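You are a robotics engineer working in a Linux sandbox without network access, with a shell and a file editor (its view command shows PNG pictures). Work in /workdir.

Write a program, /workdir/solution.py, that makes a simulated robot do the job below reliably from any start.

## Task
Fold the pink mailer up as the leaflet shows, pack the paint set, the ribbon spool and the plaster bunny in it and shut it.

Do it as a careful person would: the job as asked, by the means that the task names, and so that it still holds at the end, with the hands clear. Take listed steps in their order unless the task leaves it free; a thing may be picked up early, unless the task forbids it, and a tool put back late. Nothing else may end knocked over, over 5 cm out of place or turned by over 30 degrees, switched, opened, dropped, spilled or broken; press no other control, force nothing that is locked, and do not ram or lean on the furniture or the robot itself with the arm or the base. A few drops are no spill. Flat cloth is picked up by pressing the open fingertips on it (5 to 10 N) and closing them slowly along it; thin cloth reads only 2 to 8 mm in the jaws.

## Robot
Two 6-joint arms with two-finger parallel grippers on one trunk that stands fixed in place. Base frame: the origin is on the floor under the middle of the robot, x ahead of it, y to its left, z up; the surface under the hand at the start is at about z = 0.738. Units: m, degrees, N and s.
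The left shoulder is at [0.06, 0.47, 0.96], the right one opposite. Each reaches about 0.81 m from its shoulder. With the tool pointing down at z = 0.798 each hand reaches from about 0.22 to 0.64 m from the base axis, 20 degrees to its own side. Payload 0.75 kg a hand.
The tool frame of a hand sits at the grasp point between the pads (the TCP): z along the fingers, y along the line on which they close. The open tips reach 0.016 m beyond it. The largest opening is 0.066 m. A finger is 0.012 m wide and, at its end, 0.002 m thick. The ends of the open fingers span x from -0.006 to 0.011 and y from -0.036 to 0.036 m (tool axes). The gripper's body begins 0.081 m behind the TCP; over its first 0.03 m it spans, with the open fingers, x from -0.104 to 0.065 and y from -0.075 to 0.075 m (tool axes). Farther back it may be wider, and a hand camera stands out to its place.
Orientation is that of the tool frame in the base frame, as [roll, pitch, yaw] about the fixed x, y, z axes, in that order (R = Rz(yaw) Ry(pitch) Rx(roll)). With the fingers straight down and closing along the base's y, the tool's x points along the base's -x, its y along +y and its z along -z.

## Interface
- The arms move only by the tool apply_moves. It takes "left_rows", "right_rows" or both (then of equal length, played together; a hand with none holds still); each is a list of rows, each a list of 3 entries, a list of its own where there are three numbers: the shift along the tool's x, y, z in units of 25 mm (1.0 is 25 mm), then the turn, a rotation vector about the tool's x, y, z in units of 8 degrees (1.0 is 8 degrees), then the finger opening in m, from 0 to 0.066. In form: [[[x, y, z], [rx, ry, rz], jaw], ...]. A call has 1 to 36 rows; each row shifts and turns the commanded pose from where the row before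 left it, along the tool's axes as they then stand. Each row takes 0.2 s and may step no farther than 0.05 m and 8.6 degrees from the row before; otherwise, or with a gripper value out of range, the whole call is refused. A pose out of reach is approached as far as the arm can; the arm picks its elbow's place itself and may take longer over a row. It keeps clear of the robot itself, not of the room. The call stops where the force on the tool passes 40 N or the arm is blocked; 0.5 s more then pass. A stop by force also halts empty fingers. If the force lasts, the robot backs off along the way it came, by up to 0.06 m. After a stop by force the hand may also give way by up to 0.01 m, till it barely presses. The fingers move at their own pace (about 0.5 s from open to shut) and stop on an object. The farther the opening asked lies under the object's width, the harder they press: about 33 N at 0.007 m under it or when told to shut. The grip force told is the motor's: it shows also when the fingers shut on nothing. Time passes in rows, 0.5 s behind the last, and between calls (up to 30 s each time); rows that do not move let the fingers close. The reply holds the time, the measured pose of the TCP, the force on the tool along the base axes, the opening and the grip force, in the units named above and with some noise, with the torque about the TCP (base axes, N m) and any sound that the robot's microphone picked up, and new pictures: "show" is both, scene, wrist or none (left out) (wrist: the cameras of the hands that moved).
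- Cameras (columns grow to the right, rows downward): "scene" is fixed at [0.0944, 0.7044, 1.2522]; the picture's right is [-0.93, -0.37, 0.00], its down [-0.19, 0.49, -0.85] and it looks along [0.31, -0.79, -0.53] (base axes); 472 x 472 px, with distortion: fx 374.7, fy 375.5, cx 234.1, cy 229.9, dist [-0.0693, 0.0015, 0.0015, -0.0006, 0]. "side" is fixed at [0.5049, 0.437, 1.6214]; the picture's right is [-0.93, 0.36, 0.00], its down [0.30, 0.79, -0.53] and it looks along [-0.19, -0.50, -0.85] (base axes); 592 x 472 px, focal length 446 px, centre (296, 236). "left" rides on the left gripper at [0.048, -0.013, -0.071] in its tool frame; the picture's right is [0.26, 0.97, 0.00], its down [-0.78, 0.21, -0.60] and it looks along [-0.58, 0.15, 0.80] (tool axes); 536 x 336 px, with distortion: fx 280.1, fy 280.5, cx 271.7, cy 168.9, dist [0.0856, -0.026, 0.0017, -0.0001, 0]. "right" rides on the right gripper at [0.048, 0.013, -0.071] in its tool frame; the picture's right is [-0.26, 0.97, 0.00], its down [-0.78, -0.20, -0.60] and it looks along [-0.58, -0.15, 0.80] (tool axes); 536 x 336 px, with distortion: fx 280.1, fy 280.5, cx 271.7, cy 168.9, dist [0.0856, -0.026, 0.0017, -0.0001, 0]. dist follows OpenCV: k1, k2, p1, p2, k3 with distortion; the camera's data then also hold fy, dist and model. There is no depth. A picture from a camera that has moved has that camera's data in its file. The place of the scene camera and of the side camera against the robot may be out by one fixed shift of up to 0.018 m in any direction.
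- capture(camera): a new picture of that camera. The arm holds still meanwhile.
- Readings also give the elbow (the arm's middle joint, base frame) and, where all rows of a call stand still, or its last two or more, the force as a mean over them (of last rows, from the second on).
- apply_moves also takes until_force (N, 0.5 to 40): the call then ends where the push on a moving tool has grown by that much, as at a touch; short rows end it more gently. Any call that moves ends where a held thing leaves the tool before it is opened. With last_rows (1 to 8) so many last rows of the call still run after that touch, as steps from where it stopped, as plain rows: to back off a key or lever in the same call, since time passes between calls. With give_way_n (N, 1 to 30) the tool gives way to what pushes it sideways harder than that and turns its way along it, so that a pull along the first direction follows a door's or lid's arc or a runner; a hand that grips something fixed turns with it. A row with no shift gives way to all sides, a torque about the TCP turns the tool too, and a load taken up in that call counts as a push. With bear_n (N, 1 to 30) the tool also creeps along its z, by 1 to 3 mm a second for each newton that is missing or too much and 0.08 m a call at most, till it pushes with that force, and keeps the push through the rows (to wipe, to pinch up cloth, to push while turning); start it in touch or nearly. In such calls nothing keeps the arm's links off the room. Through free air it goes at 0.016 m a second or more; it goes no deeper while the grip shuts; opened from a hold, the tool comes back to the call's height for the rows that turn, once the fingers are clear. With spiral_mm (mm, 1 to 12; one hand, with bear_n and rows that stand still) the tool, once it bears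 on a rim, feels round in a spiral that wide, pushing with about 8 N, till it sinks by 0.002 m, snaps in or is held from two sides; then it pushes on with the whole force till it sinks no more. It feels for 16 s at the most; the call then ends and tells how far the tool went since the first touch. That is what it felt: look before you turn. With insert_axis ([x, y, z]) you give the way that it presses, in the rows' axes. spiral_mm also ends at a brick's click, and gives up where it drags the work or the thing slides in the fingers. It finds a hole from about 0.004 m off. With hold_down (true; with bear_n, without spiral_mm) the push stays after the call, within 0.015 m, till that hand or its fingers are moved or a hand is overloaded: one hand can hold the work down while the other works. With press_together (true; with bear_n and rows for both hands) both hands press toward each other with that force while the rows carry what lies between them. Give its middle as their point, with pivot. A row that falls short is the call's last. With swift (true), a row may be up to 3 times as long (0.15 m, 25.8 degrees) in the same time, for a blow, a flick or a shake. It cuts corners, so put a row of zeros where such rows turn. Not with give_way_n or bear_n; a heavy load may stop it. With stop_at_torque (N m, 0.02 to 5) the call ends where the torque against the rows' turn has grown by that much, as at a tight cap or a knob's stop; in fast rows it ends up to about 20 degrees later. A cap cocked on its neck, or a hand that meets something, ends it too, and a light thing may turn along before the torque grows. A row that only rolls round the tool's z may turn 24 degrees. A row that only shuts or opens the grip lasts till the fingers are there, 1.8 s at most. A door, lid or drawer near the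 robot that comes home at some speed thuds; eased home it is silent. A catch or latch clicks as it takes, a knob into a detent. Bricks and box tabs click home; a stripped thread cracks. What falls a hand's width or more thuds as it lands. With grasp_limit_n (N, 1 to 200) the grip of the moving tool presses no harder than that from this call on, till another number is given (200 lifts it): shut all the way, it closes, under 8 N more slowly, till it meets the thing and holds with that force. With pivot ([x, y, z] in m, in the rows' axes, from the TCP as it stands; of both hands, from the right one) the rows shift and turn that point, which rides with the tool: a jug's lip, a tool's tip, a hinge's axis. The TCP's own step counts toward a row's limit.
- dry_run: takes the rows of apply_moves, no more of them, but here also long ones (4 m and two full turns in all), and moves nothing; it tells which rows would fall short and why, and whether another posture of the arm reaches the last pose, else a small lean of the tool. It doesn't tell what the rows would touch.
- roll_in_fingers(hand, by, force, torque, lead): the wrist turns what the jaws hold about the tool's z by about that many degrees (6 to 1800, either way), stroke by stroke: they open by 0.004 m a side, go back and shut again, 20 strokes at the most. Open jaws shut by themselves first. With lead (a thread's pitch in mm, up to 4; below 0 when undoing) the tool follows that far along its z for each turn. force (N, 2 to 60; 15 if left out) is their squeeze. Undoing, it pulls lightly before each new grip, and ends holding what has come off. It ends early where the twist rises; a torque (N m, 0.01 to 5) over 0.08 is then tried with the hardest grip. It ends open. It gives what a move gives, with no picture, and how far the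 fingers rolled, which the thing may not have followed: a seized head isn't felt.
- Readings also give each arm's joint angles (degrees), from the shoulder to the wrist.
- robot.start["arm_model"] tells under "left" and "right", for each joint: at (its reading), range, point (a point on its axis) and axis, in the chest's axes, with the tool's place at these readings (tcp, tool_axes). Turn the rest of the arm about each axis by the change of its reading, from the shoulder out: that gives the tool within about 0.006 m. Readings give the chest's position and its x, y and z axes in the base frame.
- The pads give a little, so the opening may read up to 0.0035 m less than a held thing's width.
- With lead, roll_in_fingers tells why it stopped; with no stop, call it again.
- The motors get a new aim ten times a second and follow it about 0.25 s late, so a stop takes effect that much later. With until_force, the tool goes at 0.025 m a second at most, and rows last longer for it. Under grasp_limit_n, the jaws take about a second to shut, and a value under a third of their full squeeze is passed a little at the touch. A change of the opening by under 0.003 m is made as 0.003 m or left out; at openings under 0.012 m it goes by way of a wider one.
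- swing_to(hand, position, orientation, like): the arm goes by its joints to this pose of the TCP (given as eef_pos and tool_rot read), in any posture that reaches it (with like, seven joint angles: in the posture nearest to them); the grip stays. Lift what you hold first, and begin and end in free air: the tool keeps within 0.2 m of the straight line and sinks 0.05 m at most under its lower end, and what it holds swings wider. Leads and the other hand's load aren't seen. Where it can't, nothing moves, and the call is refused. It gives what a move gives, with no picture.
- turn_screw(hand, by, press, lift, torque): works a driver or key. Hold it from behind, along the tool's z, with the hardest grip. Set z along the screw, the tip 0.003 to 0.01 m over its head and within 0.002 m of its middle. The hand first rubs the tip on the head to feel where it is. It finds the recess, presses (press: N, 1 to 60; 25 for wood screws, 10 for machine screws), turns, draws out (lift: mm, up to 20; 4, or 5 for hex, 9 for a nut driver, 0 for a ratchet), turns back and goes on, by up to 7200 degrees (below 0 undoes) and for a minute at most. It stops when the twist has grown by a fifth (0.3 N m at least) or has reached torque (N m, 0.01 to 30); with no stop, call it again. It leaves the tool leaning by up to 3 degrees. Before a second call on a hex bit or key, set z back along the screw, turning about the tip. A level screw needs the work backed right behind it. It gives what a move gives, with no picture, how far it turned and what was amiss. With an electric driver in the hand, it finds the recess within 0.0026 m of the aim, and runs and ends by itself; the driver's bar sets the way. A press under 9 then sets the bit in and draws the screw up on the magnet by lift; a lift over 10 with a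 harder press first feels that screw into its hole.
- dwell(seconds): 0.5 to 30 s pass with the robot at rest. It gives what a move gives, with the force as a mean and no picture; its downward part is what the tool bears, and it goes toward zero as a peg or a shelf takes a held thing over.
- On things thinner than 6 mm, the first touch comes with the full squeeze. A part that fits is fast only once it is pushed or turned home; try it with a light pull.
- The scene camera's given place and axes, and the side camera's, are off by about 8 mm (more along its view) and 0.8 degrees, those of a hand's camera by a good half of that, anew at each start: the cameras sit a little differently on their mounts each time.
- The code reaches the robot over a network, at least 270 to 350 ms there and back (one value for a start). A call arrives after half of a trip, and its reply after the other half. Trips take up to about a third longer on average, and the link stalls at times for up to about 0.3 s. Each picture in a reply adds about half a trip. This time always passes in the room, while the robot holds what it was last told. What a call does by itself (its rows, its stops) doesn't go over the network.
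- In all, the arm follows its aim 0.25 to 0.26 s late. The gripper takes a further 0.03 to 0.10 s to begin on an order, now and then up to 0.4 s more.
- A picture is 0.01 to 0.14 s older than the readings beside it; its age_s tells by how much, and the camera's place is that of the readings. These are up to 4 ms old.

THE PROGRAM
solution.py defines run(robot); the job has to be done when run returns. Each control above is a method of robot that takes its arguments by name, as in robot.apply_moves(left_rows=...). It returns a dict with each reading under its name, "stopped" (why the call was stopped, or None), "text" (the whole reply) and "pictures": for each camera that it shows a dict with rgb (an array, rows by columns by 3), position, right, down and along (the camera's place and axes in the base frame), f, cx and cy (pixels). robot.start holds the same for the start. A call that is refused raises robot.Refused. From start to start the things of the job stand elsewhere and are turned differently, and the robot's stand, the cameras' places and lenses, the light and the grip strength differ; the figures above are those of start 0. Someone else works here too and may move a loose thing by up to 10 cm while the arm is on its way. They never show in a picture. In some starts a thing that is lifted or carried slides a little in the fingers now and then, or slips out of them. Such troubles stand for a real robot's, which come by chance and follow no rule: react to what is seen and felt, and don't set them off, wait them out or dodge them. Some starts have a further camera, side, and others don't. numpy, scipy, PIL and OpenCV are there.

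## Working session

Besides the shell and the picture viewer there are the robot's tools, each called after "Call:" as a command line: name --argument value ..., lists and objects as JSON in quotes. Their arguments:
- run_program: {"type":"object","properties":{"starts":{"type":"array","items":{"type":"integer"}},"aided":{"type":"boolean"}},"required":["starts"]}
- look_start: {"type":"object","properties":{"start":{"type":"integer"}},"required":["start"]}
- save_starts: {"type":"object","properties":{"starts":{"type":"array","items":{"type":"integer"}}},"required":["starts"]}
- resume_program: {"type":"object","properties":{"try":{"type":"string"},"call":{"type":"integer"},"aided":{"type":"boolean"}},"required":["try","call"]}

Start 0 reads:
t: 0.0
left_eef_pos: [0.3509, 0.0382, 0.9997]
left_tool_rot: [178.7, -0.8, 179.8]
left_contact_force: [-0.5, 0.7, -0.6]
left_ft_torque: [-0.06, -0.02, 0.01]
left_finger_gap: 0.0661
left_grasp_force: 0.0
left_joint angles: [56.0, 37.0, 0.0, 46.2, 0.0, 98.3, 55.8]
left_elbow: [0.187, 0.2812, 1.1641]
right_eef_pos: [0.4004, -0.3431, 1.0295]
right_tool_rot: [-179.7, -1.1, -179.9]
right_contact_force: [-0.2, 0.1, -0.7]
right_ft_torque: [0.02, 0.01, 0.01]
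right_finger_gap: 0.0661
right_grasp_force: 0.0
right_joint angles: [20.4, 1.8, 0.0, 93.8, 0.1, 85.6, 20.2]
right_elbow: [0.1242, -0.446, 1.258]
chest position: [0.0001, -0.0001, 0.9599]
chest axes: [[1.0, 0.0, 0.0], [0.0, 1.0, 0.0], [0.0, 0.0, 1.0]]
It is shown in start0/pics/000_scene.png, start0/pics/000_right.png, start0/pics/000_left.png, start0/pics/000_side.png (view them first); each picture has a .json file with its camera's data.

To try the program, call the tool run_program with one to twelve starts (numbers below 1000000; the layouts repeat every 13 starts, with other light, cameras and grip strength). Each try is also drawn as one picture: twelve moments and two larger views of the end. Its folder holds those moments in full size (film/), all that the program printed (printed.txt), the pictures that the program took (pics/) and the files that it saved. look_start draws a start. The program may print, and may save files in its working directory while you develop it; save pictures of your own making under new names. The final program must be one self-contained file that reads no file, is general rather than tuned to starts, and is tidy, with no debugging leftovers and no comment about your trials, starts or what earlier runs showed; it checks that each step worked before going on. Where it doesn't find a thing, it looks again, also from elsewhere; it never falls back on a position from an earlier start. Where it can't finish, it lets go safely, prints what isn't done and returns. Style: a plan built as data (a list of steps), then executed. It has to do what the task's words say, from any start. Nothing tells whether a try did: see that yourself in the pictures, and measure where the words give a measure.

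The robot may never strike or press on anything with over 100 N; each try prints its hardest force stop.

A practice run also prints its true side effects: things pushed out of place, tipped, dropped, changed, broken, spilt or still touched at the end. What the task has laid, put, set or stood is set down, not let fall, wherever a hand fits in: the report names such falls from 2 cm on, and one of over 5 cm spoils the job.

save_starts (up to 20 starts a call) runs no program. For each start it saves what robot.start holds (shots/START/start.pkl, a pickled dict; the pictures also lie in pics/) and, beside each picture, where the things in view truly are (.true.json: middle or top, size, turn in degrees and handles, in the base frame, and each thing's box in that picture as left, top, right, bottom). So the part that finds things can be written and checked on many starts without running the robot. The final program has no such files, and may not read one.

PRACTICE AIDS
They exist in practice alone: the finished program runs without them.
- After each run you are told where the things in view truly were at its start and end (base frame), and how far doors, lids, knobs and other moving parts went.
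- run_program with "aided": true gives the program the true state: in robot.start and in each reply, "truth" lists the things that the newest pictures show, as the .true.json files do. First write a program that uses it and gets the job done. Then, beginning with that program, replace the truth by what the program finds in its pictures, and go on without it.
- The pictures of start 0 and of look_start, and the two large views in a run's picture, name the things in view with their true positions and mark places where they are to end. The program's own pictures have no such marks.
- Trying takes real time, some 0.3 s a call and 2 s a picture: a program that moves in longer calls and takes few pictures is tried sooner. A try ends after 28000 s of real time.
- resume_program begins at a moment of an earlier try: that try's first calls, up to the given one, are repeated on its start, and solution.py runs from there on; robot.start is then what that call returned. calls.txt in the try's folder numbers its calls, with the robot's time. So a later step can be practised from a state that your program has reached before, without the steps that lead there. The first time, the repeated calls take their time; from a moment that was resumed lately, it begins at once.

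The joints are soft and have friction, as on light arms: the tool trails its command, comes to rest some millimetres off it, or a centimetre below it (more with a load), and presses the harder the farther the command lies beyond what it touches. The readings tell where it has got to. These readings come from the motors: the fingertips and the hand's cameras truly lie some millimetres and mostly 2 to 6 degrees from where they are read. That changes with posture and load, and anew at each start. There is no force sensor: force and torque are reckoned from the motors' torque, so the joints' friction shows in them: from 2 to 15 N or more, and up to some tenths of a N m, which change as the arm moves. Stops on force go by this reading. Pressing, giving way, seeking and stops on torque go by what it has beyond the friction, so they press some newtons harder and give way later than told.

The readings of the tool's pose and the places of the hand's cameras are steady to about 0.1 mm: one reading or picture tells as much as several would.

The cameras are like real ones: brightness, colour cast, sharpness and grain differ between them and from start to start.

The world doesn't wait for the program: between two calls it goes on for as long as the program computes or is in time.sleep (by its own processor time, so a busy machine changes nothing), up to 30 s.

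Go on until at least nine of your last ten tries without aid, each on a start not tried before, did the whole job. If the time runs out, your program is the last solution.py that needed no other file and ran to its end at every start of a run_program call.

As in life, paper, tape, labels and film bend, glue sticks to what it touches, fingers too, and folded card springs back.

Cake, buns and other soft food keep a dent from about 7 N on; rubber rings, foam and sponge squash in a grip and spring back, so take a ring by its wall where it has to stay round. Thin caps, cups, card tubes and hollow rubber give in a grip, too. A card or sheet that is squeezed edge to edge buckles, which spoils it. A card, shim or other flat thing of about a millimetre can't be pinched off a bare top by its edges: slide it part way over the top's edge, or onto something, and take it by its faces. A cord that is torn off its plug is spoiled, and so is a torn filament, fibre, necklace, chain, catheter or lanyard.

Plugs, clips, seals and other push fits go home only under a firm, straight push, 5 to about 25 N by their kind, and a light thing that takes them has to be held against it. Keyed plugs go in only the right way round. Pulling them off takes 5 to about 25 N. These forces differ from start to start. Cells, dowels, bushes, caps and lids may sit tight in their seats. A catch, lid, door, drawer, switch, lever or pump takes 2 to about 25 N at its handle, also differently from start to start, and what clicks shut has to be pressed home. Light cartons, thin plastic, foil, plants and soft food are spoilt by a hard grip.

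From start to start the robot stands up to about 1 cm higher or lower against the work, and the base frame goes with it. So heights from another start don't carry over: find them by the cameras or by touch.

```bash
cd /workdir; ls -laR . | head -50; cat start0/pics/*.json; nproc; free -g
```

```text
.:
total 16
drwxr-xr-x  4 agent agent 4096 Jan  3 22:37 .
drwxr-xr-x 22 root  root  4096 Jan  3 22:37 ..
drwxr-xr-x  2 agent agent 4096 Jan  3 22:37 pics
drwxr-xr-x  3 agent agent 4096 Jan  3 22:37 start0

./pics:
total 8
drwxr-xr-x 2 agent agent 4096 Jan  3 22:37 .
drwxr-xr-x 4 agent agent 4096 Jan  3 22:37 ..

./start0:
total 12
drwxr-xr-x 3 agent agent 4096 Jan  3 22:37 .
drwxr-xr-x 4 agent agent 4096 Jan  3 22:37 ..
drwxr-xr-x 2 agent agent 4096 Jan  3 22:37 pics

./start0/pics:
total 1236
drwxr-xr-x 2 agent agent   4096 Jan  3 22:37 .
drwxr-xr-x 3 agent agent   4096 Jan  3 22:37 ..
-rw-r--r-- 1 agent agent    273 Jan  1  1970 000_left.json
-rw-r--r-- 1 agent agent 242946 Jan  1  1970 000_left.png
-rw-r--r-- 1 agent agent    278 Jan  1  1970 000_right.json
-rw-r--r-- 1 agent agent 226937 Jan  1  1970 000_right.png
-rw-r--r-- 1 agent agent    278 Jan  1  1970 000_scene.json
-rw-r--r-- 1 agent agent 324895 Jan  1  1970 000_scene.png
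-rw-r--r-- 1 agent agent    197 Jan  1  1970 000_side.json
-rw-r--r-- 1 agent agent 437661 Jan  1  1970 000_side.png
{"position": [0.3043, 0.0248, 1.07], "right": [-0.2516, 0.9675, 0.0247], "down": [0.7847, 0.189, 0.5904], "along": [0.5665, 0.1679, -0.8067], "f": 280.1, "cx": 271.7, "cy": 168.9, "fy": 280.5, "dist": [0.0856, -0.026, 0.0017, -0.0001, 0], "model": "radial", "age_s": 0.099}{"position": [0.3538, -0.3317, 1.1004], "right": [0.2539, 0.9672, -0.0102], "down": [0.787, -0.2004, 0.5835], "along": [0.5622, -0.1562, -0.8121], "f": 280.1, "cx": 271.7, "cy": 168.9, "fy": 280.5, "dist": [0.0856, -0.026, 0.0017, -0.0001, 0], "model": "radial", "age_s": 0.125}{"position": [0.0944, 0.7044, 1.2522], "right": [-0.9291, -0.3699, 0.0], "down": [-0.1948, 0.4893, -0.8501], "along": [0.3144, -0.7898, -0.5266], "f": 374.7, "cx": 234.1, "cy": 229.9, "fy": 375.5, "dist": [-0.0693, 0.0015, 0.0015, -0.0006, 0], "model": "radial", "age_s": 0.123}{"position": [0.5049, 0.437, 1.6214], "right": [-0.9344, 0.3562, 0.0], "down": [0.3013, 0.7902, -0.5336], "along": [-0.1901, -0.4986, -0.8457], "f": 446.2, "cx": 296.0, "cy": 236.0, "age_s": 0.105}2
               total        used        free      shared  buff/cache   available
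Mem:               3           0           3           0           0           3
Swap:              0           0           0
```

View /workdir/start0/pics/000_scene.png

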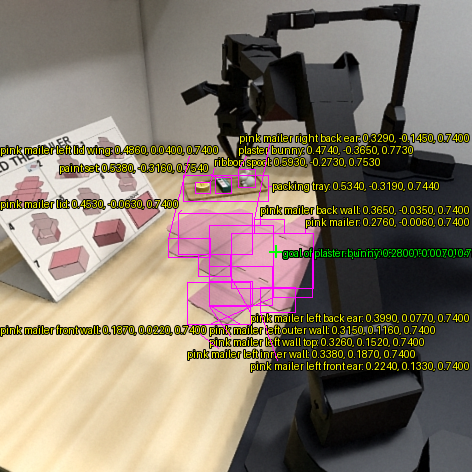

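View /workdir/start0/pics/000_side.png

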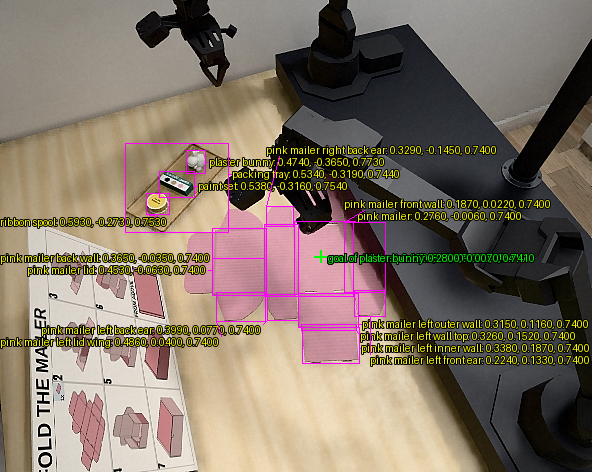

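View /workdir/start0/pics/000_left.png

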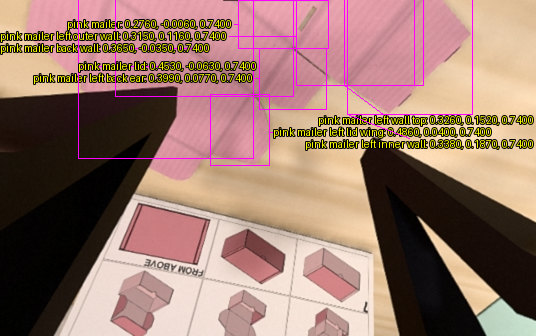

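View /workdir/start0/pics/000_right.png

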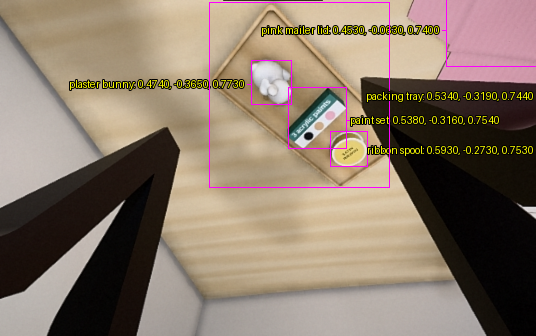

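Call:
save_starts --starts '[0,1,2,3,4,5,6,7,8,9,10,11,12,13,14,15,16,17,18,19]'

```text
shots/0: start.pkl, pics/000_scene.true.json, pics/000_right.true.json, pics/000_left.true.json, pics/000_side.true.json
shots/1: start.pkl, pics/000_scene.true.json, pics/000_right.true.json, pics/000_left.true.json, pics/000_side.true.json
shots/2: start.pkl, pics/000_scene.true.json, pics/000_right.true.json, pics/000_left.true.json, pics/000_side.true.json
shots/3: start.pkl, pics/000_scene.true.json, pics/000_right.true.json, pics/000_left.true.json, pics/000_side.true.json
shots/4: start.pkl, pics/000_scene.true.json, pics/000_right.true.json, pics/000_left.true.json, pics/000_side.true.json
shots/5: start.pkl, pics/000_scene.true.json, pics/000_right.true.json, pics/000_left.true.json, pics/000_side.true.json
shots/6: start.pkl, pics/000_scene.true.json, pics/000_right.true.json, pics/000_left.true.json, pics/000_side.true.json
shots/7: start.pkl, pics/000_scene.true.json, pics/000_right.true.json, pics/000_left.true.json, pics/000_side.true.json
shots/8: start.pkl, pics/000_scene.true.json, pics/000_right.true.json, pics/000_left.true.json, pics/000_side.true.json
shots/9: start.pkl, pics/000_scene.true.json, pics/000_right.true.json, pics/000_left.true.json, pics/000_side.true.json
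shots/10: start.pkl, pics/000_scene.true.json, pics/000_right.true.json, pics/000_left.true.json, pics/000_side.true.json
shots/11: start.pkl, pics/000_scene.true.json, pics/000_right.true.json, pics/000_left.true.json, pics/000_side.true.json
shots/12: start.pkl, pics/000_scene.true.json, pics/000_right.true.json, pics/000_left.true.json, pics/000_side.true.json
shots/13: start.pkl, pics/000_scene.true.json, pics/000_right.true.json, pics/000_left.true.json, pics/000_side.true.json
shots/14: start.pkl, pics/000_scene.true.json, pics/000_right.true.json, pics/000_left.true.json, pics/000_side.true.json
shots/15: start.pkl, pics/000_scene.true.json, pics/000_right.true.json, pics/000_left.true.json, pics/000_side.true.json
shots/16: start.pkl, pics/000_scene.true.json, pics/000_right.true.json, pics/000_left.true.json, pics/000_side.true.json
shots/17: start.pkl, pics/000_scene.true.json, pics/000_right.true.json, pics/000_left.true.json, pics/000_side.true.json
shots/18: start.pkl, pics/000_scene.true.json, pics/000_right.true.json, pics/000_left.true.json, pics/000_side.true.json
shots/19: start.pkl, pics/000_scene.true.json, pics/000_right.true.json, pics/000_left.true.json, pics/000_side.true.json
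```

```bash
cd /workdir; ls shots/0 shots/0/pics; cat shots/0/pics/000_side.true.json; python3 -c "
import pickle
s=pickle.load(open('shots/0/start.pkl','rb'))
for k,v in s.items():
    if k!='pictures': print(k,':',v)
for c,p in s['pictures'].items(): print(c,{k:(v if k!='rgb' else v.shape) for k,v in p.items()})
"; python3 -V; pip list 2>/dev/null
```

```text
shots/0:
pics
start.pkl

shots/0/pics:
000_left.json
000_left.png
000_left.true.json
000_right.json
000_right.png
000_right.true.json
000_scene.json
000_scene.png
000_scene.true.json
000_side.json
000_side.png
000_side.true.json
{"time_s": 0.0, "things": [{"name": "pink mailer", "centre": [0.276, -0.006, 0.74], "size": [0.186, 0.118, 0.003], "yaw": -108.0, "tilt": 0, "foot_top_z": [0.738, 0.741], "box": [294, 221, 353, 296]}, {"name": "paint set", "centre": [0.538, -0.316, 0.754], "size": [0.08, 0.03, 0.022], "yaw": 131.0, "tilt": 0, "foot_top_z": [0.743, 0.765], "box": [159, 171, 194, 197]}, {"name": "pink mailer inside", "top": [0.28, -0.007, 0.741], "size": [0.142, 0.091], "yaw": -108.0}, {"name": "ribbon spool", "centre": [0.593, -0.273, 0.753], "size": [0.048, 0.048, 0.02], "yaw": 128.0, "tilt": 0, "foot_top_z": [0.743, 0.763], "box": [146, 193, 169, 214]}, {"name": "plaster bunny", "centre": [0.474, -0.365, 0.773], "size": [0.058, 0.037, 0.059], "yaw": -142.0, "tilt": 0, "foot_top_z": [0.743, 0.802], "box": [186, 150, 205, 173]}, {"name": "pink mailer left back ear", "centre": [0.399, 0.077, 0.74], "handles": [[0.402, 0.097, 0.74]], "moves": "turns", "axis": [0.95, -0.3, 0.0], "pivot": [0.393, 0.051, 0.74], "now": 0.0, "shut_open": [90.0, 0.0], "box": [267, 294, 298, 320]}, {"name": "pink mailer back wall", "centre": [0.365, -0.035, 0.74], "moves": "turns", "axis": [-0.3, -0.95, 0.0], "pivot": [0.332, -0.024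, 0.74], "now": -0.0, "shut_open": [90.0, 0.0], "box": [264, 224, 298, 296]}, {"name": "pink mailer left outer wall", "centre": [0.315, 0.116, 0.74], "moves": "turns", "axis": [0.95, -0.3, 0.0], "pivot": [0.304, 0.083, 0.74], "now": -0.0, "shut_open": [90.0, 0.0], "box": [298, 293, 358, 327]}, {"name": "pink mailer left wall top", "centre": [0.326, 0.152, 0.74], "moves": "turns", "axis": [0.95, -0.3, 0.0], "pivot": [0.325, 0.148, 0.74], "now": 0.0, "shut_open": [90.0, 0.0], "box": [301, 324, 356, 330]}, {"name": "pink mailer left lid wing", "centre": [0.486, 0.04, 0.74], "handles": [[0.505, 0.062, 0.74]], "moves": "turns", "axis": [0.95, -0.3, 0.0], "pivot": [0.476, 0.016, 0.74], "now": 0.0, "shut_open": [90.0, 0.0], "box": [216, 292, 265, 321]}, {"name": "pink mailer lid", "centre": [0.453, -0.063, 0.74], "moves": "turns", "axis": [-0.3, -0.95, 0.0], "pivot": [0.398, -0.045, 0.74], "now": -0.0, "shut_open": [90.0, 0.0], "box": [212, 228, 266, 295]}, {"name": "pink mailer left inner wall", "centre": [0.338, 0.187, 0.74], "handles": [[0.346, 0.212, 0.74]], "moves": "turns", "axis": [0.95, -0.3, 0.0], "pivot": [0.327, 0.155, 0.74], "now": 0.0, "shut_open": [90.0, 0.0], "box": [302, 327, 359, 363]}, {"name": "pink mailer left front ear", "centre": [0.224, 0.133, 0.74], "handles": [[0.234, 0.151, 0.74]], "moves": "turns", "axis": [0.95, -0.3, 0.0], "pivot": [0.214, 0.108, 0.74], "now": -0.0, "shut_open": [90.0, 0.0], "box": [354, 290, 385, 316]}, {"name": "pink mailer front wall", "centre": [0.187, 0.022, 0.74], "moves": "turns", "axis": [0.3, 0.95, 0.0], "pivot": [0.22, 0.012, 0.74], "now": 0.0, "shut_open": [90.0, 0.0], "box": [344, 222, 385, 292]}, {"name": "packing tray", "centre": [0.534, -0.319, 0.744], "size": [0.12, 0.26, 0.012], "yaw": 128.0, "tilt": 0, "foot_top_z":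 [0.738, 0.75], "box": [125, 143, 228, 232]}, {"name": "pink mailer right back ear", "centre": [0.329, -0.145, 0.74], "handles": [[0.319, -0.163, 0.74]], "moves": "turns", "axis": [-0.95, 0.3, 0.0], "pivot": [0.339, -0.12, 0.74], "now": 0.0, "shut_open": [90.0, 0.0], "box": [266, 206, 293, 226]}]}stopped : None
text : t: 0.0
left_eef_pos: [0.3509, 0.0382, 0.9997]
left_tool_rot: [178.7, -0.8, 179.8]
left_contact_force: [-0.5, 0.7, -0.6]
left_ft_torque: [-0.06, -0.02, 0.01]
left_finger_gap: 0.0661
left_grasp_force: 0.0
left_joint angles: [56.0, 37.0, 0.0, 46.2, 0.0, 98.3, 55.8]
left_elbow: [0.187, 0.2812, 1.1641]
right_eef_pos: [0.4004, -0.3431, 1.0295]
right_tool_rot: [-179.7, -1.1, -179.9]
right_contact_force: [-0.2, 0.1, -0.7]
right_ft_torque: [0.02, 0.01, 0.01]
right_finger_gap: 0.0661
right_grasp_force: 0.0
right_joint angles: [20.4, 1.8, 0.0, 93.8, 0.1, 85.6, 20.2]
right_elbow: [0.1242, -0.446, 1.258]
chest position: [0.0001, -0.0001, 0.9599]
chest axes: [[1.0, 0.0, 0.0], [0.0, 1.0, 0.0], [0.0, 0.0, 1.0]]
t : 0.0
left_eef_pos : [0.3509, 0.0382, 0.9997]
left_tool_rot : [178.7, -0.8, 179.8]
left_contact_force : [-0.5, 0.7, -0.6]
left_ft_torque : [-0.06, -0.02, 0.01]
left_finger_gap : 0.0661
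left_grasp_force : 0.0
left_joint angles : [56.0, 37.0, 0.0, 46.2, 0.0, 98.3, 55.8]
left_elbow : [0.187, 0.2812, 1.1641]
right_eef_pos : [0.4004, -0.3431, 1.0295]
right_tool_rot : [-179.7, -1.1, -179.9]
right_contact_force : [-0.2, 0.1, -0.7]
right_ft_torque : [0.02, 0.01, 0.01]
right_finger_gap : 0.0661
right_grasp_force : 0.0
right_joint angles : [20.4, 1.8, 0.0, 93.8, 0.1, 85.6, 20.2]
right_elbow : [0.1242, -0.446, 1.258]
chest position : [0.0001, -0.0001, 0.9599]
chest axes : [[1.0, 0.0, 0.0], [0.0, 1.0, 0.0], [0.0, 0.0, 1.0]]
arm_model : {'left': {'at': [56.04, 36.96, 0.0, 46.25, -0.01, 98.3, 55.76], 'range': [[-175.0, 175.0], [-104.0, 70.0], [0.0, 0.0], [2.0, 178.0], [-175.0, 175.0], [-105.0, 126.0], [-175.0, 175.0]], 'point': [[0.06, 0.47, -0.0481], [0.06, 0.47, 0.0], [0.06, 0.47, 0.0], [0.1873, 0.2809, 0.2039], [0.2983, 0.1162, 0.2276], [0.3538, 0.0339, 0.2394], [0.3522, 0.0362, 0.1347]], 'axis': [[0.0, 0.0, -1.0], [0.8294, 0.5587, 0.0], [0.0, 0.0, 0.0], [0.8294, 0.5587, 0.0], [-0.5547, 0.8236, -0.1183], [0.8294, 0.5587, 0.0002], [0.0145, -0.0219, 0.9997]], 'slides': [False, False, False, False, False, False, False], 'tcp': [0.3509, 0.0383, 0.0397], 'tool_axes': [[-0.9999, 0.0038, 0.0138], [0.0041, 0.9998, 0.0219], [-0.0137, 0.0219, -0.9997]]}, 'right': {'at': [20.41, 1.77, 0.0, 93.76, 0.07, 85.65, 20.23], 'range': [[-175.0, 175.0], [-104.0, 70.0], [0.0, 0.0], [2.0, 178.0], [-175.0, 175.0], [-105.0, 126.0], [-175.0, 175.0]], 'point': [[0.06, -0.47, -0.048], [0.06, -0.47, 0.0], [0.06, -0.47, 0.0], [0.1244, -0.446, 0.298], [0.311, -0.3766, 0.2788], [0.4043, -0.3419, 0.2691], [0.4022, -0.3425, 0.1644]], 'axis': [[0.0, 0.0, 1.0], [-0.3488, 0.9372, 0.0], [0.0, 0.0, 0.0], [-0.3488, 0.9372, 0.0], [0.9329, 0.3472, -0.0963], [-0.3487, 0.9373, 0.0013], [-0.0196, -0.0059, -0.9998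]], 'slides': [False, False, False, False, False, False, False], 'tcp': [0.4005, -0.3431, 0.0694], 'tool_axes': [[-0.9998, -0.0022, 0.0189], [-0.0023, 1.0, -0.0059], [-0.0188, -0.0059, -0.9998]]}}
scene {'position': array([0.0944, 0.7044, 1.2522]), 'right': array([-0.9291, -0.3699,  0.    ]), 'down': array([-0.1948,  0.4893, -0.8501]), 'along': array([ 0.3144, -0.7898, -0.5266]), 'f': 374.7, 'cx': 234.1, 'cy': 229.9, 'fy': 375.5, 'dist': array([-0.0693,  0.0015,  0.0015, -0.0006,  0.    ]), 'model': 'radial', 'age_s': 0.123, 'rgb': (472, 472, 3)}
right {'position': array([ 0.3538, -0.3317,  1.1004]), 'right': array([ 0.2539,  0.9672, -0.0102]), 'down': array([ 0.787 , -0.2004,  0.5835]), 'along': array([ 0.5622, -0.1562, -0.8121]), 'f': 280.1, 'cx': 271.7, 'cy': 168.9, 'fy': 280.5, 'dist': array([ 0.0856, -0.026 ,  0.0017, -0.0001,  0.    ]), 'model': 'radial', 'age_s': 0.125, 'rgb': (336, 536, 3)}
left {'position': array([0.3043, 0.0248, 1.07  ]), 'right': array([-0.2516,  0.9675,  0.0247]), 'down': array([0.7847, 0.189 , 0.5904]), 'along': array([ 0.5665,  0.1679, -0.8067]), 'f': 280.1, 'cx': 271.7, 'cy': 168.9, 'fy': 280.5, 'dist': array([ 0.0856, -0.026 ,  0.0017, -0.0001,  0.    ]), 'model': 'radial', 'age_s': 0.099, 'rgb': (336, 536, 3)}
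side {'position': array([0.5049, 0.437 , 1.6214]), 'right': array([-0.9344,  0.3562,  0.    ]), 'down': array([ 0.3013,  0.7902, -0.5336]), 'along': array([-0.1901, -0.4986, -0.8457]), 'f': 446.2, 'cx': 296.0, 'cy': 236.0, 'age_s': 0.105, 'rgb': (472, 592, 3)}
Python 3.13.15
```

```bash
cd /workdir; mkdir -p tmp; cat > tmp/mont.py <<'E'
import sys
from PIL import Image, ImageDraw
def mont(files,out,cols=4,scale=1.0,labels=None):
    ims=[Image.open(f).convert('RGB') if isinstance(f,str) else Image.fromarray(f) for f in files]
    w=int(max(i.width for i in ims)*scale);h=int(max(i.height for i in ims)*scale)
    rows=(len(ims)+cols-1)//cols
    M=Image.new('RGB',(w*cols,h*rows))
    for k,i in enumerate(ims):
        i=i.resize((int(i.width*scale),int(i.height*scale)),Image.LANCZOS)
        d=ImageDraw.Draw(i); d.text((3,3),labels[k] if labels else (files[k].split('/')[-1] if isinstance(files[k],str) else str(k)),fill=(0,255,0))
        M.paste(i,((k%cols)*w,(k//cols)*h))
    M.save(out)
if __name__=='__main__':
    mont(sys.argv[4:],sys.argv[1],int(sys.argv[2]),float(sys.argv[3]))
E
python3 tmp/mont.py tmp/a.png 4 1 $(for i in $(seq 0 12); do echo shots/$i/pics/000_scene.png; done)
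python3 tmp/mont.py tmp/b.png 4 0.85 $(for i in $(seq 0 12); do echo shots/$i/pics/000_side.png; done)
python3 - <<'E'
import json,glob,pickle
for s in range(20):
    T={}
    for f in glob.glob(f'shots/{s}/pics/*.true.json'):
        for t in json.load(open(f))['things']: T[t['name']]=t
    st=pickle.load(open(f'shots/{s}/start.pkl','rb'))
    print(s,st['left_eef_pos'],st['right_eef_pos'],list(st['pictures']))
    for n in T:
        if 'size' in T[n]: print('    ',n,T[n].get('centre',T[n].get('top')),T[n]['size'],T[n]['yaw'])
E
python3 -c "import mujoco" ; python3 -c "import cv2,scipy;print(cv2.__version__,scipy.__version__)"; python3 -c "import matplotlib"; which gcc g++
```

```text
0 [0.3509, 0.0382, 0.9997] [0.4004, -0.3431, 1.0295] ['scene', 'right', 'left', 'side']
     pink mailer [0.276, -0.006, 0.74] [0.186, 0.118, 0.003] -108.0
     paint set [0.538, -0.316, 0.754] [0.08, 0.03, 0.022] 131.0
     pink mailer inside [0.28, -0.007, 0.741] [0.142, 0.091] -108.0
     ribbon spool [0.593, -0.273, 0.753] [0.048, 0.048, 0.02] 128.0
     plaster bunny [0.474, -0.365, 0.773] [0.058, 0.037, 0.059] -142.0
     packing tray [0.534, -0.319, 0.744] [0.12, 0.26, 0.012] 128.0
1 [0.2877, 0.0215, 1.0328] [0.3588, -0.4237, 1.057] ['scene', 'right', 'left', 'side']
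     pink mailer [0.308, 0.037, 0.744] [0.186, 0.118, 0.003] -105.0
     paint set [0.463, -0.341, 0.759] [0.08, 0.03, 0.022] -177.0
     pink mailer inside [0.312, 0.036, 0.746] [0.142, 0.091] -105.0
     ribbon spool [0.463, -0.271, 0.758] [0.048, 0.048, 0.02] 180.0
     plaster bunny [0.462, -0.421, 0.777] [0.058, 0.037, 0.059] -90.0
     packing tray [0.463, -0.346, 0.749] [0.12, 0.26, 0.012] 180.0
2 [0.3513, -0.0138, 0.9509] [0.3045, -0.3637, 0.9987] ['scene', 'right', 'left', 'side']
     pink mailer [0.322, 0.016, 0.742] [0.186, 0.118, 0.003] -62.0
     paint set [0.387, -0.375, 0.757] [0.08, 0.03, 0.022] -38.0
     pink mailer inside [0.325, 0.018, 0.744] [0.142, 0.091] -62.0
     ribbon spool [0.341, -0.428, 0.756] [0.048, 0.048, 0.02] -41.0
     plaster bunny [0.44, -0.316, 0.775] [0.058, 0.037, 0.059] 49.0
     packing tray [0.39, -0.372, 0.747] [0.12, 0.26, 0.012] -41.0
3 [0.352, 0.0059, 0.955] [0.3224, -0.4759, 1.0827] ['scene', 'right', 'left', 'side']
     pink mailer [0.274, -0.003, 0.746] [0.186, 0.118, 0.003] -116.0
     paint set [0.438, -0.365, 0.761] [0.08, 0.03, 0.022] 91.0
     pink mailer inside [0.278, -0.005, 0.748] [0.142, 0.091] -116.0
     ribbon spool [0.508, -0.368, 0.76] [0.048, 0.048, 0.02] 88.0
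     plaster bunny [0.358, -0.361, 0.779] [0.058, 0.037, 0.059] 178.0
4 [0.3491, 0.0486, 1.029] [0.4308, -0.3695, 1.0062] ['scene', 'right', 'left', 'side']
     pink mailer [0.327, 0.054, 0.742] [0.186, 0.118, 0.003] -63.0
     paint set [0.439, -0.34, 0.757] [0.08, 0.03, 0.022] -162.0
     pink mailer inside [0.331, 0.056, 0.744] [0.142, 0.091] -63.0
     ribbon spool [0.421, -0.273, 0.756] [0.048, 0.048, 0.02] -165.0
     plaster bunny [0.46, -0.417, 0.775] [0.058, 0.037, 0.059] -75.0
     packing tray [0.441, -0.345, 0.747] [0.12, 0.26, 0.012] -165.0
5 [0.3432, 0.0832, 1.0186] [0.3198, -0.3065, 0.981] ['scene', 'right', 'left', 'side']
     pink mailer [0.294, 0.076, 0.732] [0.186, 0.118, 0.003] -78.0
     paint set [0.53, -0.299, 0.746] [0.08, 0.03, 0.022] -15.0
     pink mailer inside [0.298, 0.077, 0.733] [0.142, 0.091] -78.0
     ribbon spool [0.508, -0.365, 0.745] [0.048, 0.048, 0.02] -18.0
     plaster bunny [0.555, -0.223, 0.765] [0.058, 0.037, 0.059] 72.0
     packing tray [0.532, -0.294, 0.736] [0.12, 0.26, 0.012] -18.0
6 [0.2605, 0.1282, 1.0844] [0.2696, -0.103, 1.0581] ['scene', 'right', 'left', 'side']
     pink mailer [0.3, 0.119, 0.747] [0.186, 0.118, 0.003] -64.0
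     paint set [0.623, -0.117, 0.762] [0.08, 0.03, 0.022] -123.0
     pink mailer inside [0.304, 0.121, 0.749] [0.142, 0.091] -64.0
     ribbon spool [0.567, -0.076, 0.761] [0.048, 0.048, 0.02] -126.0
     plaster bunny [0.688, -0.164, 0.781] [0.058, 0.037, 0.059] -36.0
7 [0.3522, 0.0008, 0.97] [0.3758, -0.344, 0.9825] ['scene', 'right', 'left', 'side']
     pink mailer [0.316, -0.009, 0.732] [0.186, 0.118, 0.003] -98.0
     paint set [0.526, -0.303, 0.747] [0.08, 0.03, 0.022] 132.0
     pink mailer inside [0.32, -0.009, 0.734] [0.142, 0.091] -98.0
     ribbon spool [0.58, -0.259, 0.746] [0.048, 0.048, 0.02] 129.0
     plaster bunny [0.463, -0.353, 0.766] [0.058, 0.037, 0.059] -141.0
     packing tray [0.522, -0.306, 0.737] [0.12, 0.26, 0.012] 129.0
8 [0.3522, 0.0159, 0.9945] [0.3818, -0.4057, 1.0475] ['scene', 'right', 'left', 'side']
     pink mailer [0.32, 0.016, 0.734] [0.186, 0.118, 0.003] -110.0
     paint set [0.51, -0.332, 0.749] [0.08, 0.03, 0.022] 47.0
     pink mailer inside [0.324, 0.014, 0.736] [0.142, 0.091] -110.0
     ribbon spool [0.558, -0.382, 0.748] [0.048, 0.048, 0.02] 44.0
     plaster bunny [0.455, -0.273, 0.767] [0.058, 0.037, 0.059] 134.0
9 [0.3517, 0.0087, 0.9518] [0.3712, -0.451, 1.0015] ['scene', 'right', 'left', 'side']
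     pink mailer [0.335, -0.019, 0.742] [0.186, 0.118, 0.003] -77.0
     paint set [0.558, -0.388, 0.757] [0.08, 0.03, 0.022] -171.0
     pink mailer inside [0.339, -0.018, 0.744] [0.142, 0.091] -77.0
     ribbon spool [0.55, -0.318, 0.756] [0.048, 0.048, 0.02] -174.0
     plaster bunny [0.566, -0.468, 0.776] [0.058, 0.037, 0.059] -84.0
10 [0.3505, 0.0322, 0.9742] [0.327, -0.343, 1.0588] ['scene', 'right', 'left', 'side']
     pink mailer [0.318, -0.011, 0.736] [0.186, 0.118, 0.003] -118.0
     paint set [0.467, -0.315, 0.751] [0.08, 0.03, 0.022] -106.0
     pink mailer inside [0.322, -0.013, 0.738] [0.142, 0.091] -118.0
     ribbon spool [0.401, -0.293, 0.75] [0.048, 0.048, 0.02] -109.0
     plaster bunny [0.543, -0.341, 0.769] [0.058, 0.037, 0.059] -19.0
11 [0.2889, 0.0085, 1.054] [0.424, -0.4163, 1.0742] ['scene', 'right', 'left', 'side']
     pink mailer [0.323, 0.019, 0.735] [0.186, 0.118, 0.003] -57.0
     paint set [0.435, -0.343, 0.75] [0.08, 0.03, 0.022] 61.0
     pink mailer inside [0.326, 0.021, 0.737] [0.142, 0.091] -57.0
     ribbon spool [0.494, -0.381, 0.749] [0.048, 0.048, 0.02] 58.0
     plaster bunny [0.368, -0.3, 0.768] [0.058, 0.037, 0.059] 148.0
     packing tray [0.431, -0.34, 0.74] [0.12, 0.26, 0.012] 58.0
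12 [0.2881, 0.0249, 1.0794] [0.3531, -0.392, 1.0158] ['scene', 'right', 'left', 'side']
     pink mailer [0.322, -0.001, 0.741] [0.186, 0.118, 0.003] -113.0
     paint set [0.421, -0.297, 0.756] [0.08, 0.03, 0.022] -74.0
     pink mailer inside [0.325, -0.002, 0.743] [0.142, 0.091] -113.0
     ribbon spool [0.353, -0.313, 0.755] [0.048, 0.048, 0.02] -77.0
     plaster bunny [0.499, -0.28, 0.774] [0.058, 0.037, 0.059] 13.0
     packing tray [0.426, -0.296, 0.746] [0.12, 0.26, 0.012] -77.0
13 [0.288, -0.0157, 0.9579] [0.3679, -0.3636, 0.9837] ['scene', 'right', 'left', 'side']
     pink mailer [0.276, -0.006, 0.749] [0.186, 0.118, 0.003] -108.0
     paint set [0.538, -0.316, 0.763] [0.08, 0.03, 0.022] 131.0
     pink mailer inside [0.28, -0.007, 0.75] [0.142, 0.091] -108.0
     ribbon spool [0.593, -0.273, 0.762] [0.048, 0.048, 0.02] 128.0
     plaster bunny [0.474, -0.365, 0.782] [0.058, 0.037, 0.059] -142.0
14 [0.3513, 0.0083, 0.9538] [0.3398, -0.3225, 1.0501] ['scene', 'right', 'left', 'side']
     pink mailer [0.308, 0.037, 0.745] [0.186, 0.118, 0.003] -105.0
     paint set [0.463, -0.341, 0.76] [0.08, 0.03, 0.022] -177.0
     pink mailer inside [0.312, 0.036, 0.747] [0.142, 0.091] -105.0
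     ribbon spool [0.463, -0.271, 0.759] [0.048, 0.048, 0.02] 180.0
     plaster bunny [0.462, -0.421, 0.778] [0.058, 0.037, 0.059] -90.0
15 [0.2854, -0.0333, 0.9732] [0.3345, -0.3769, 0.9742] ['scene', 'right', 'left', 'side']
     pink mailer [0.322, 0.016, 0.739] [0.186, 0.118, 0.003] -62.0
     paint set [0.387, -0.375, 0.753] [0.08, 0.03, 0.022] -38.0
     pink mailer inside [0.325, 0.018, 0.74] [0.142, 0.091] -62.0
     ribbon spool [0.341, -0.428, 0.752] [0.048, 0.048, 0.02] -41.0
     plaster bunny [0.44, -0.316, 0.772] [0.058, 0.037, 0.059] 49.0
     packing tray [0.39, -0.372, 0.743] [0.12, 0.26, 0.012] -41.0
16 [0.2885, -0.0004, 1.05] [0.3284, -0.3466, 1.0617] ['scene', 'right', 'left', 'side']
     pink mailer [0.274, -0.003, 0.738] [0.186, 0.118, 0.003] -116.0
     paint set [0.438, -0.365, 0.753] [0.08, 0.03, 0.022] 91.0
     pink mailer inside [0.278, -0.005, 0.74] [0.142, 0.091] -116.0
     ribbon spool [0.508, -0.368, 0.752] [0.048, 0.048, 0.02] 88.0
     plaster bunny [0.358, -0.361, 0.772] [0.058, 0.037, 0.059] 178.0
     packing tray [0.433, -0.365, 0.743] [0.12, 0.26, 0.012] 88.0
17 [0.3524, 0.0066, 1.0071] [0.3291, -0.301, 1.0742] ['scene', 'right', 'left', 'side']
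     pink mailer [0.327, 0.054, 0.739] [0.186, 0.118, 0.003] -63.0
     paint set [0.439, -0.34, 0.754] [0.08, 0.03, 0.022] -162.0
     pink mailer inside [0.331, 0.056, 0.741] [0.142, 0.091] -63.0
     ribbon spool [0.421, -0.273, 0.753] [0.048, 0.048, 0.02] -165.0
     plaster bunny [0.46, -0.417, 0.772] [0.058, 0.037, 0.059] -75.0
18 [0.2869, 0.0341, 1.0349] [0.4357, -0.3522, 1.0152] ['scene', 'right', 'left', 'side']
     pink mailer [0.294, 0.076, 0.748] [0.186, 0.118, 0.003] -78.0
     paint set [0.53, -0.299, 0.763] [0.08, 0.03, 0.022] -15.0
     pink mailer inside [0.298, 0.077, 0.75] [0.142, 0.091] -78.0
     ribbon spool [0.508, -0.365, 0.762] [0.048, 0.048, 0.02] -18.0
     plaster bunny [0.555, -0.223, 0.781] [0.058, 0.037, 0.059] 72.0
     packing tray [0.532, -0.294, 0.753] [0.12, 0.26, 0.012] -18.0
19 [0.3775, 0.1778, 0.9764] [0.3219, -0.1441, 1.0239] ['scene', 'right', 'left', 'side']
     pink mailer [0.3, 0.119, 0.739] [0.186, 0.118, 0.003] -64.0
     paint set [0.623, -0.117, 0.753] [0.08, 0.03, 0.022] -123.0
     pink mailer inside [0.304, 0.121, 0.74] [0.142, 0.091] -64.0
     ribbon spool [0.567, -0.076, 0.752] [0.048, 0.048, 0.02] -126.0
     plaster bunny [0.688, -0.164, 0.772] [0.058, 0.037, 0.059] -36.0
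4.12.0 1.16.1Traceback (most recent call last):
  File "<string>", line 1, in <module>
    import matplotlib
ModuleNotFoundError: No module named 'matplotlib'
which: no gcc in (/usr/local/sbin:/usr/local/bin:/usr/sbin:/usr/bin:/sbin:/bin)
which: no g++ in (/usr/local/sbin:/usr/local/bin:/usr/sbin:/usr/bin:/sbin:/bin)
```

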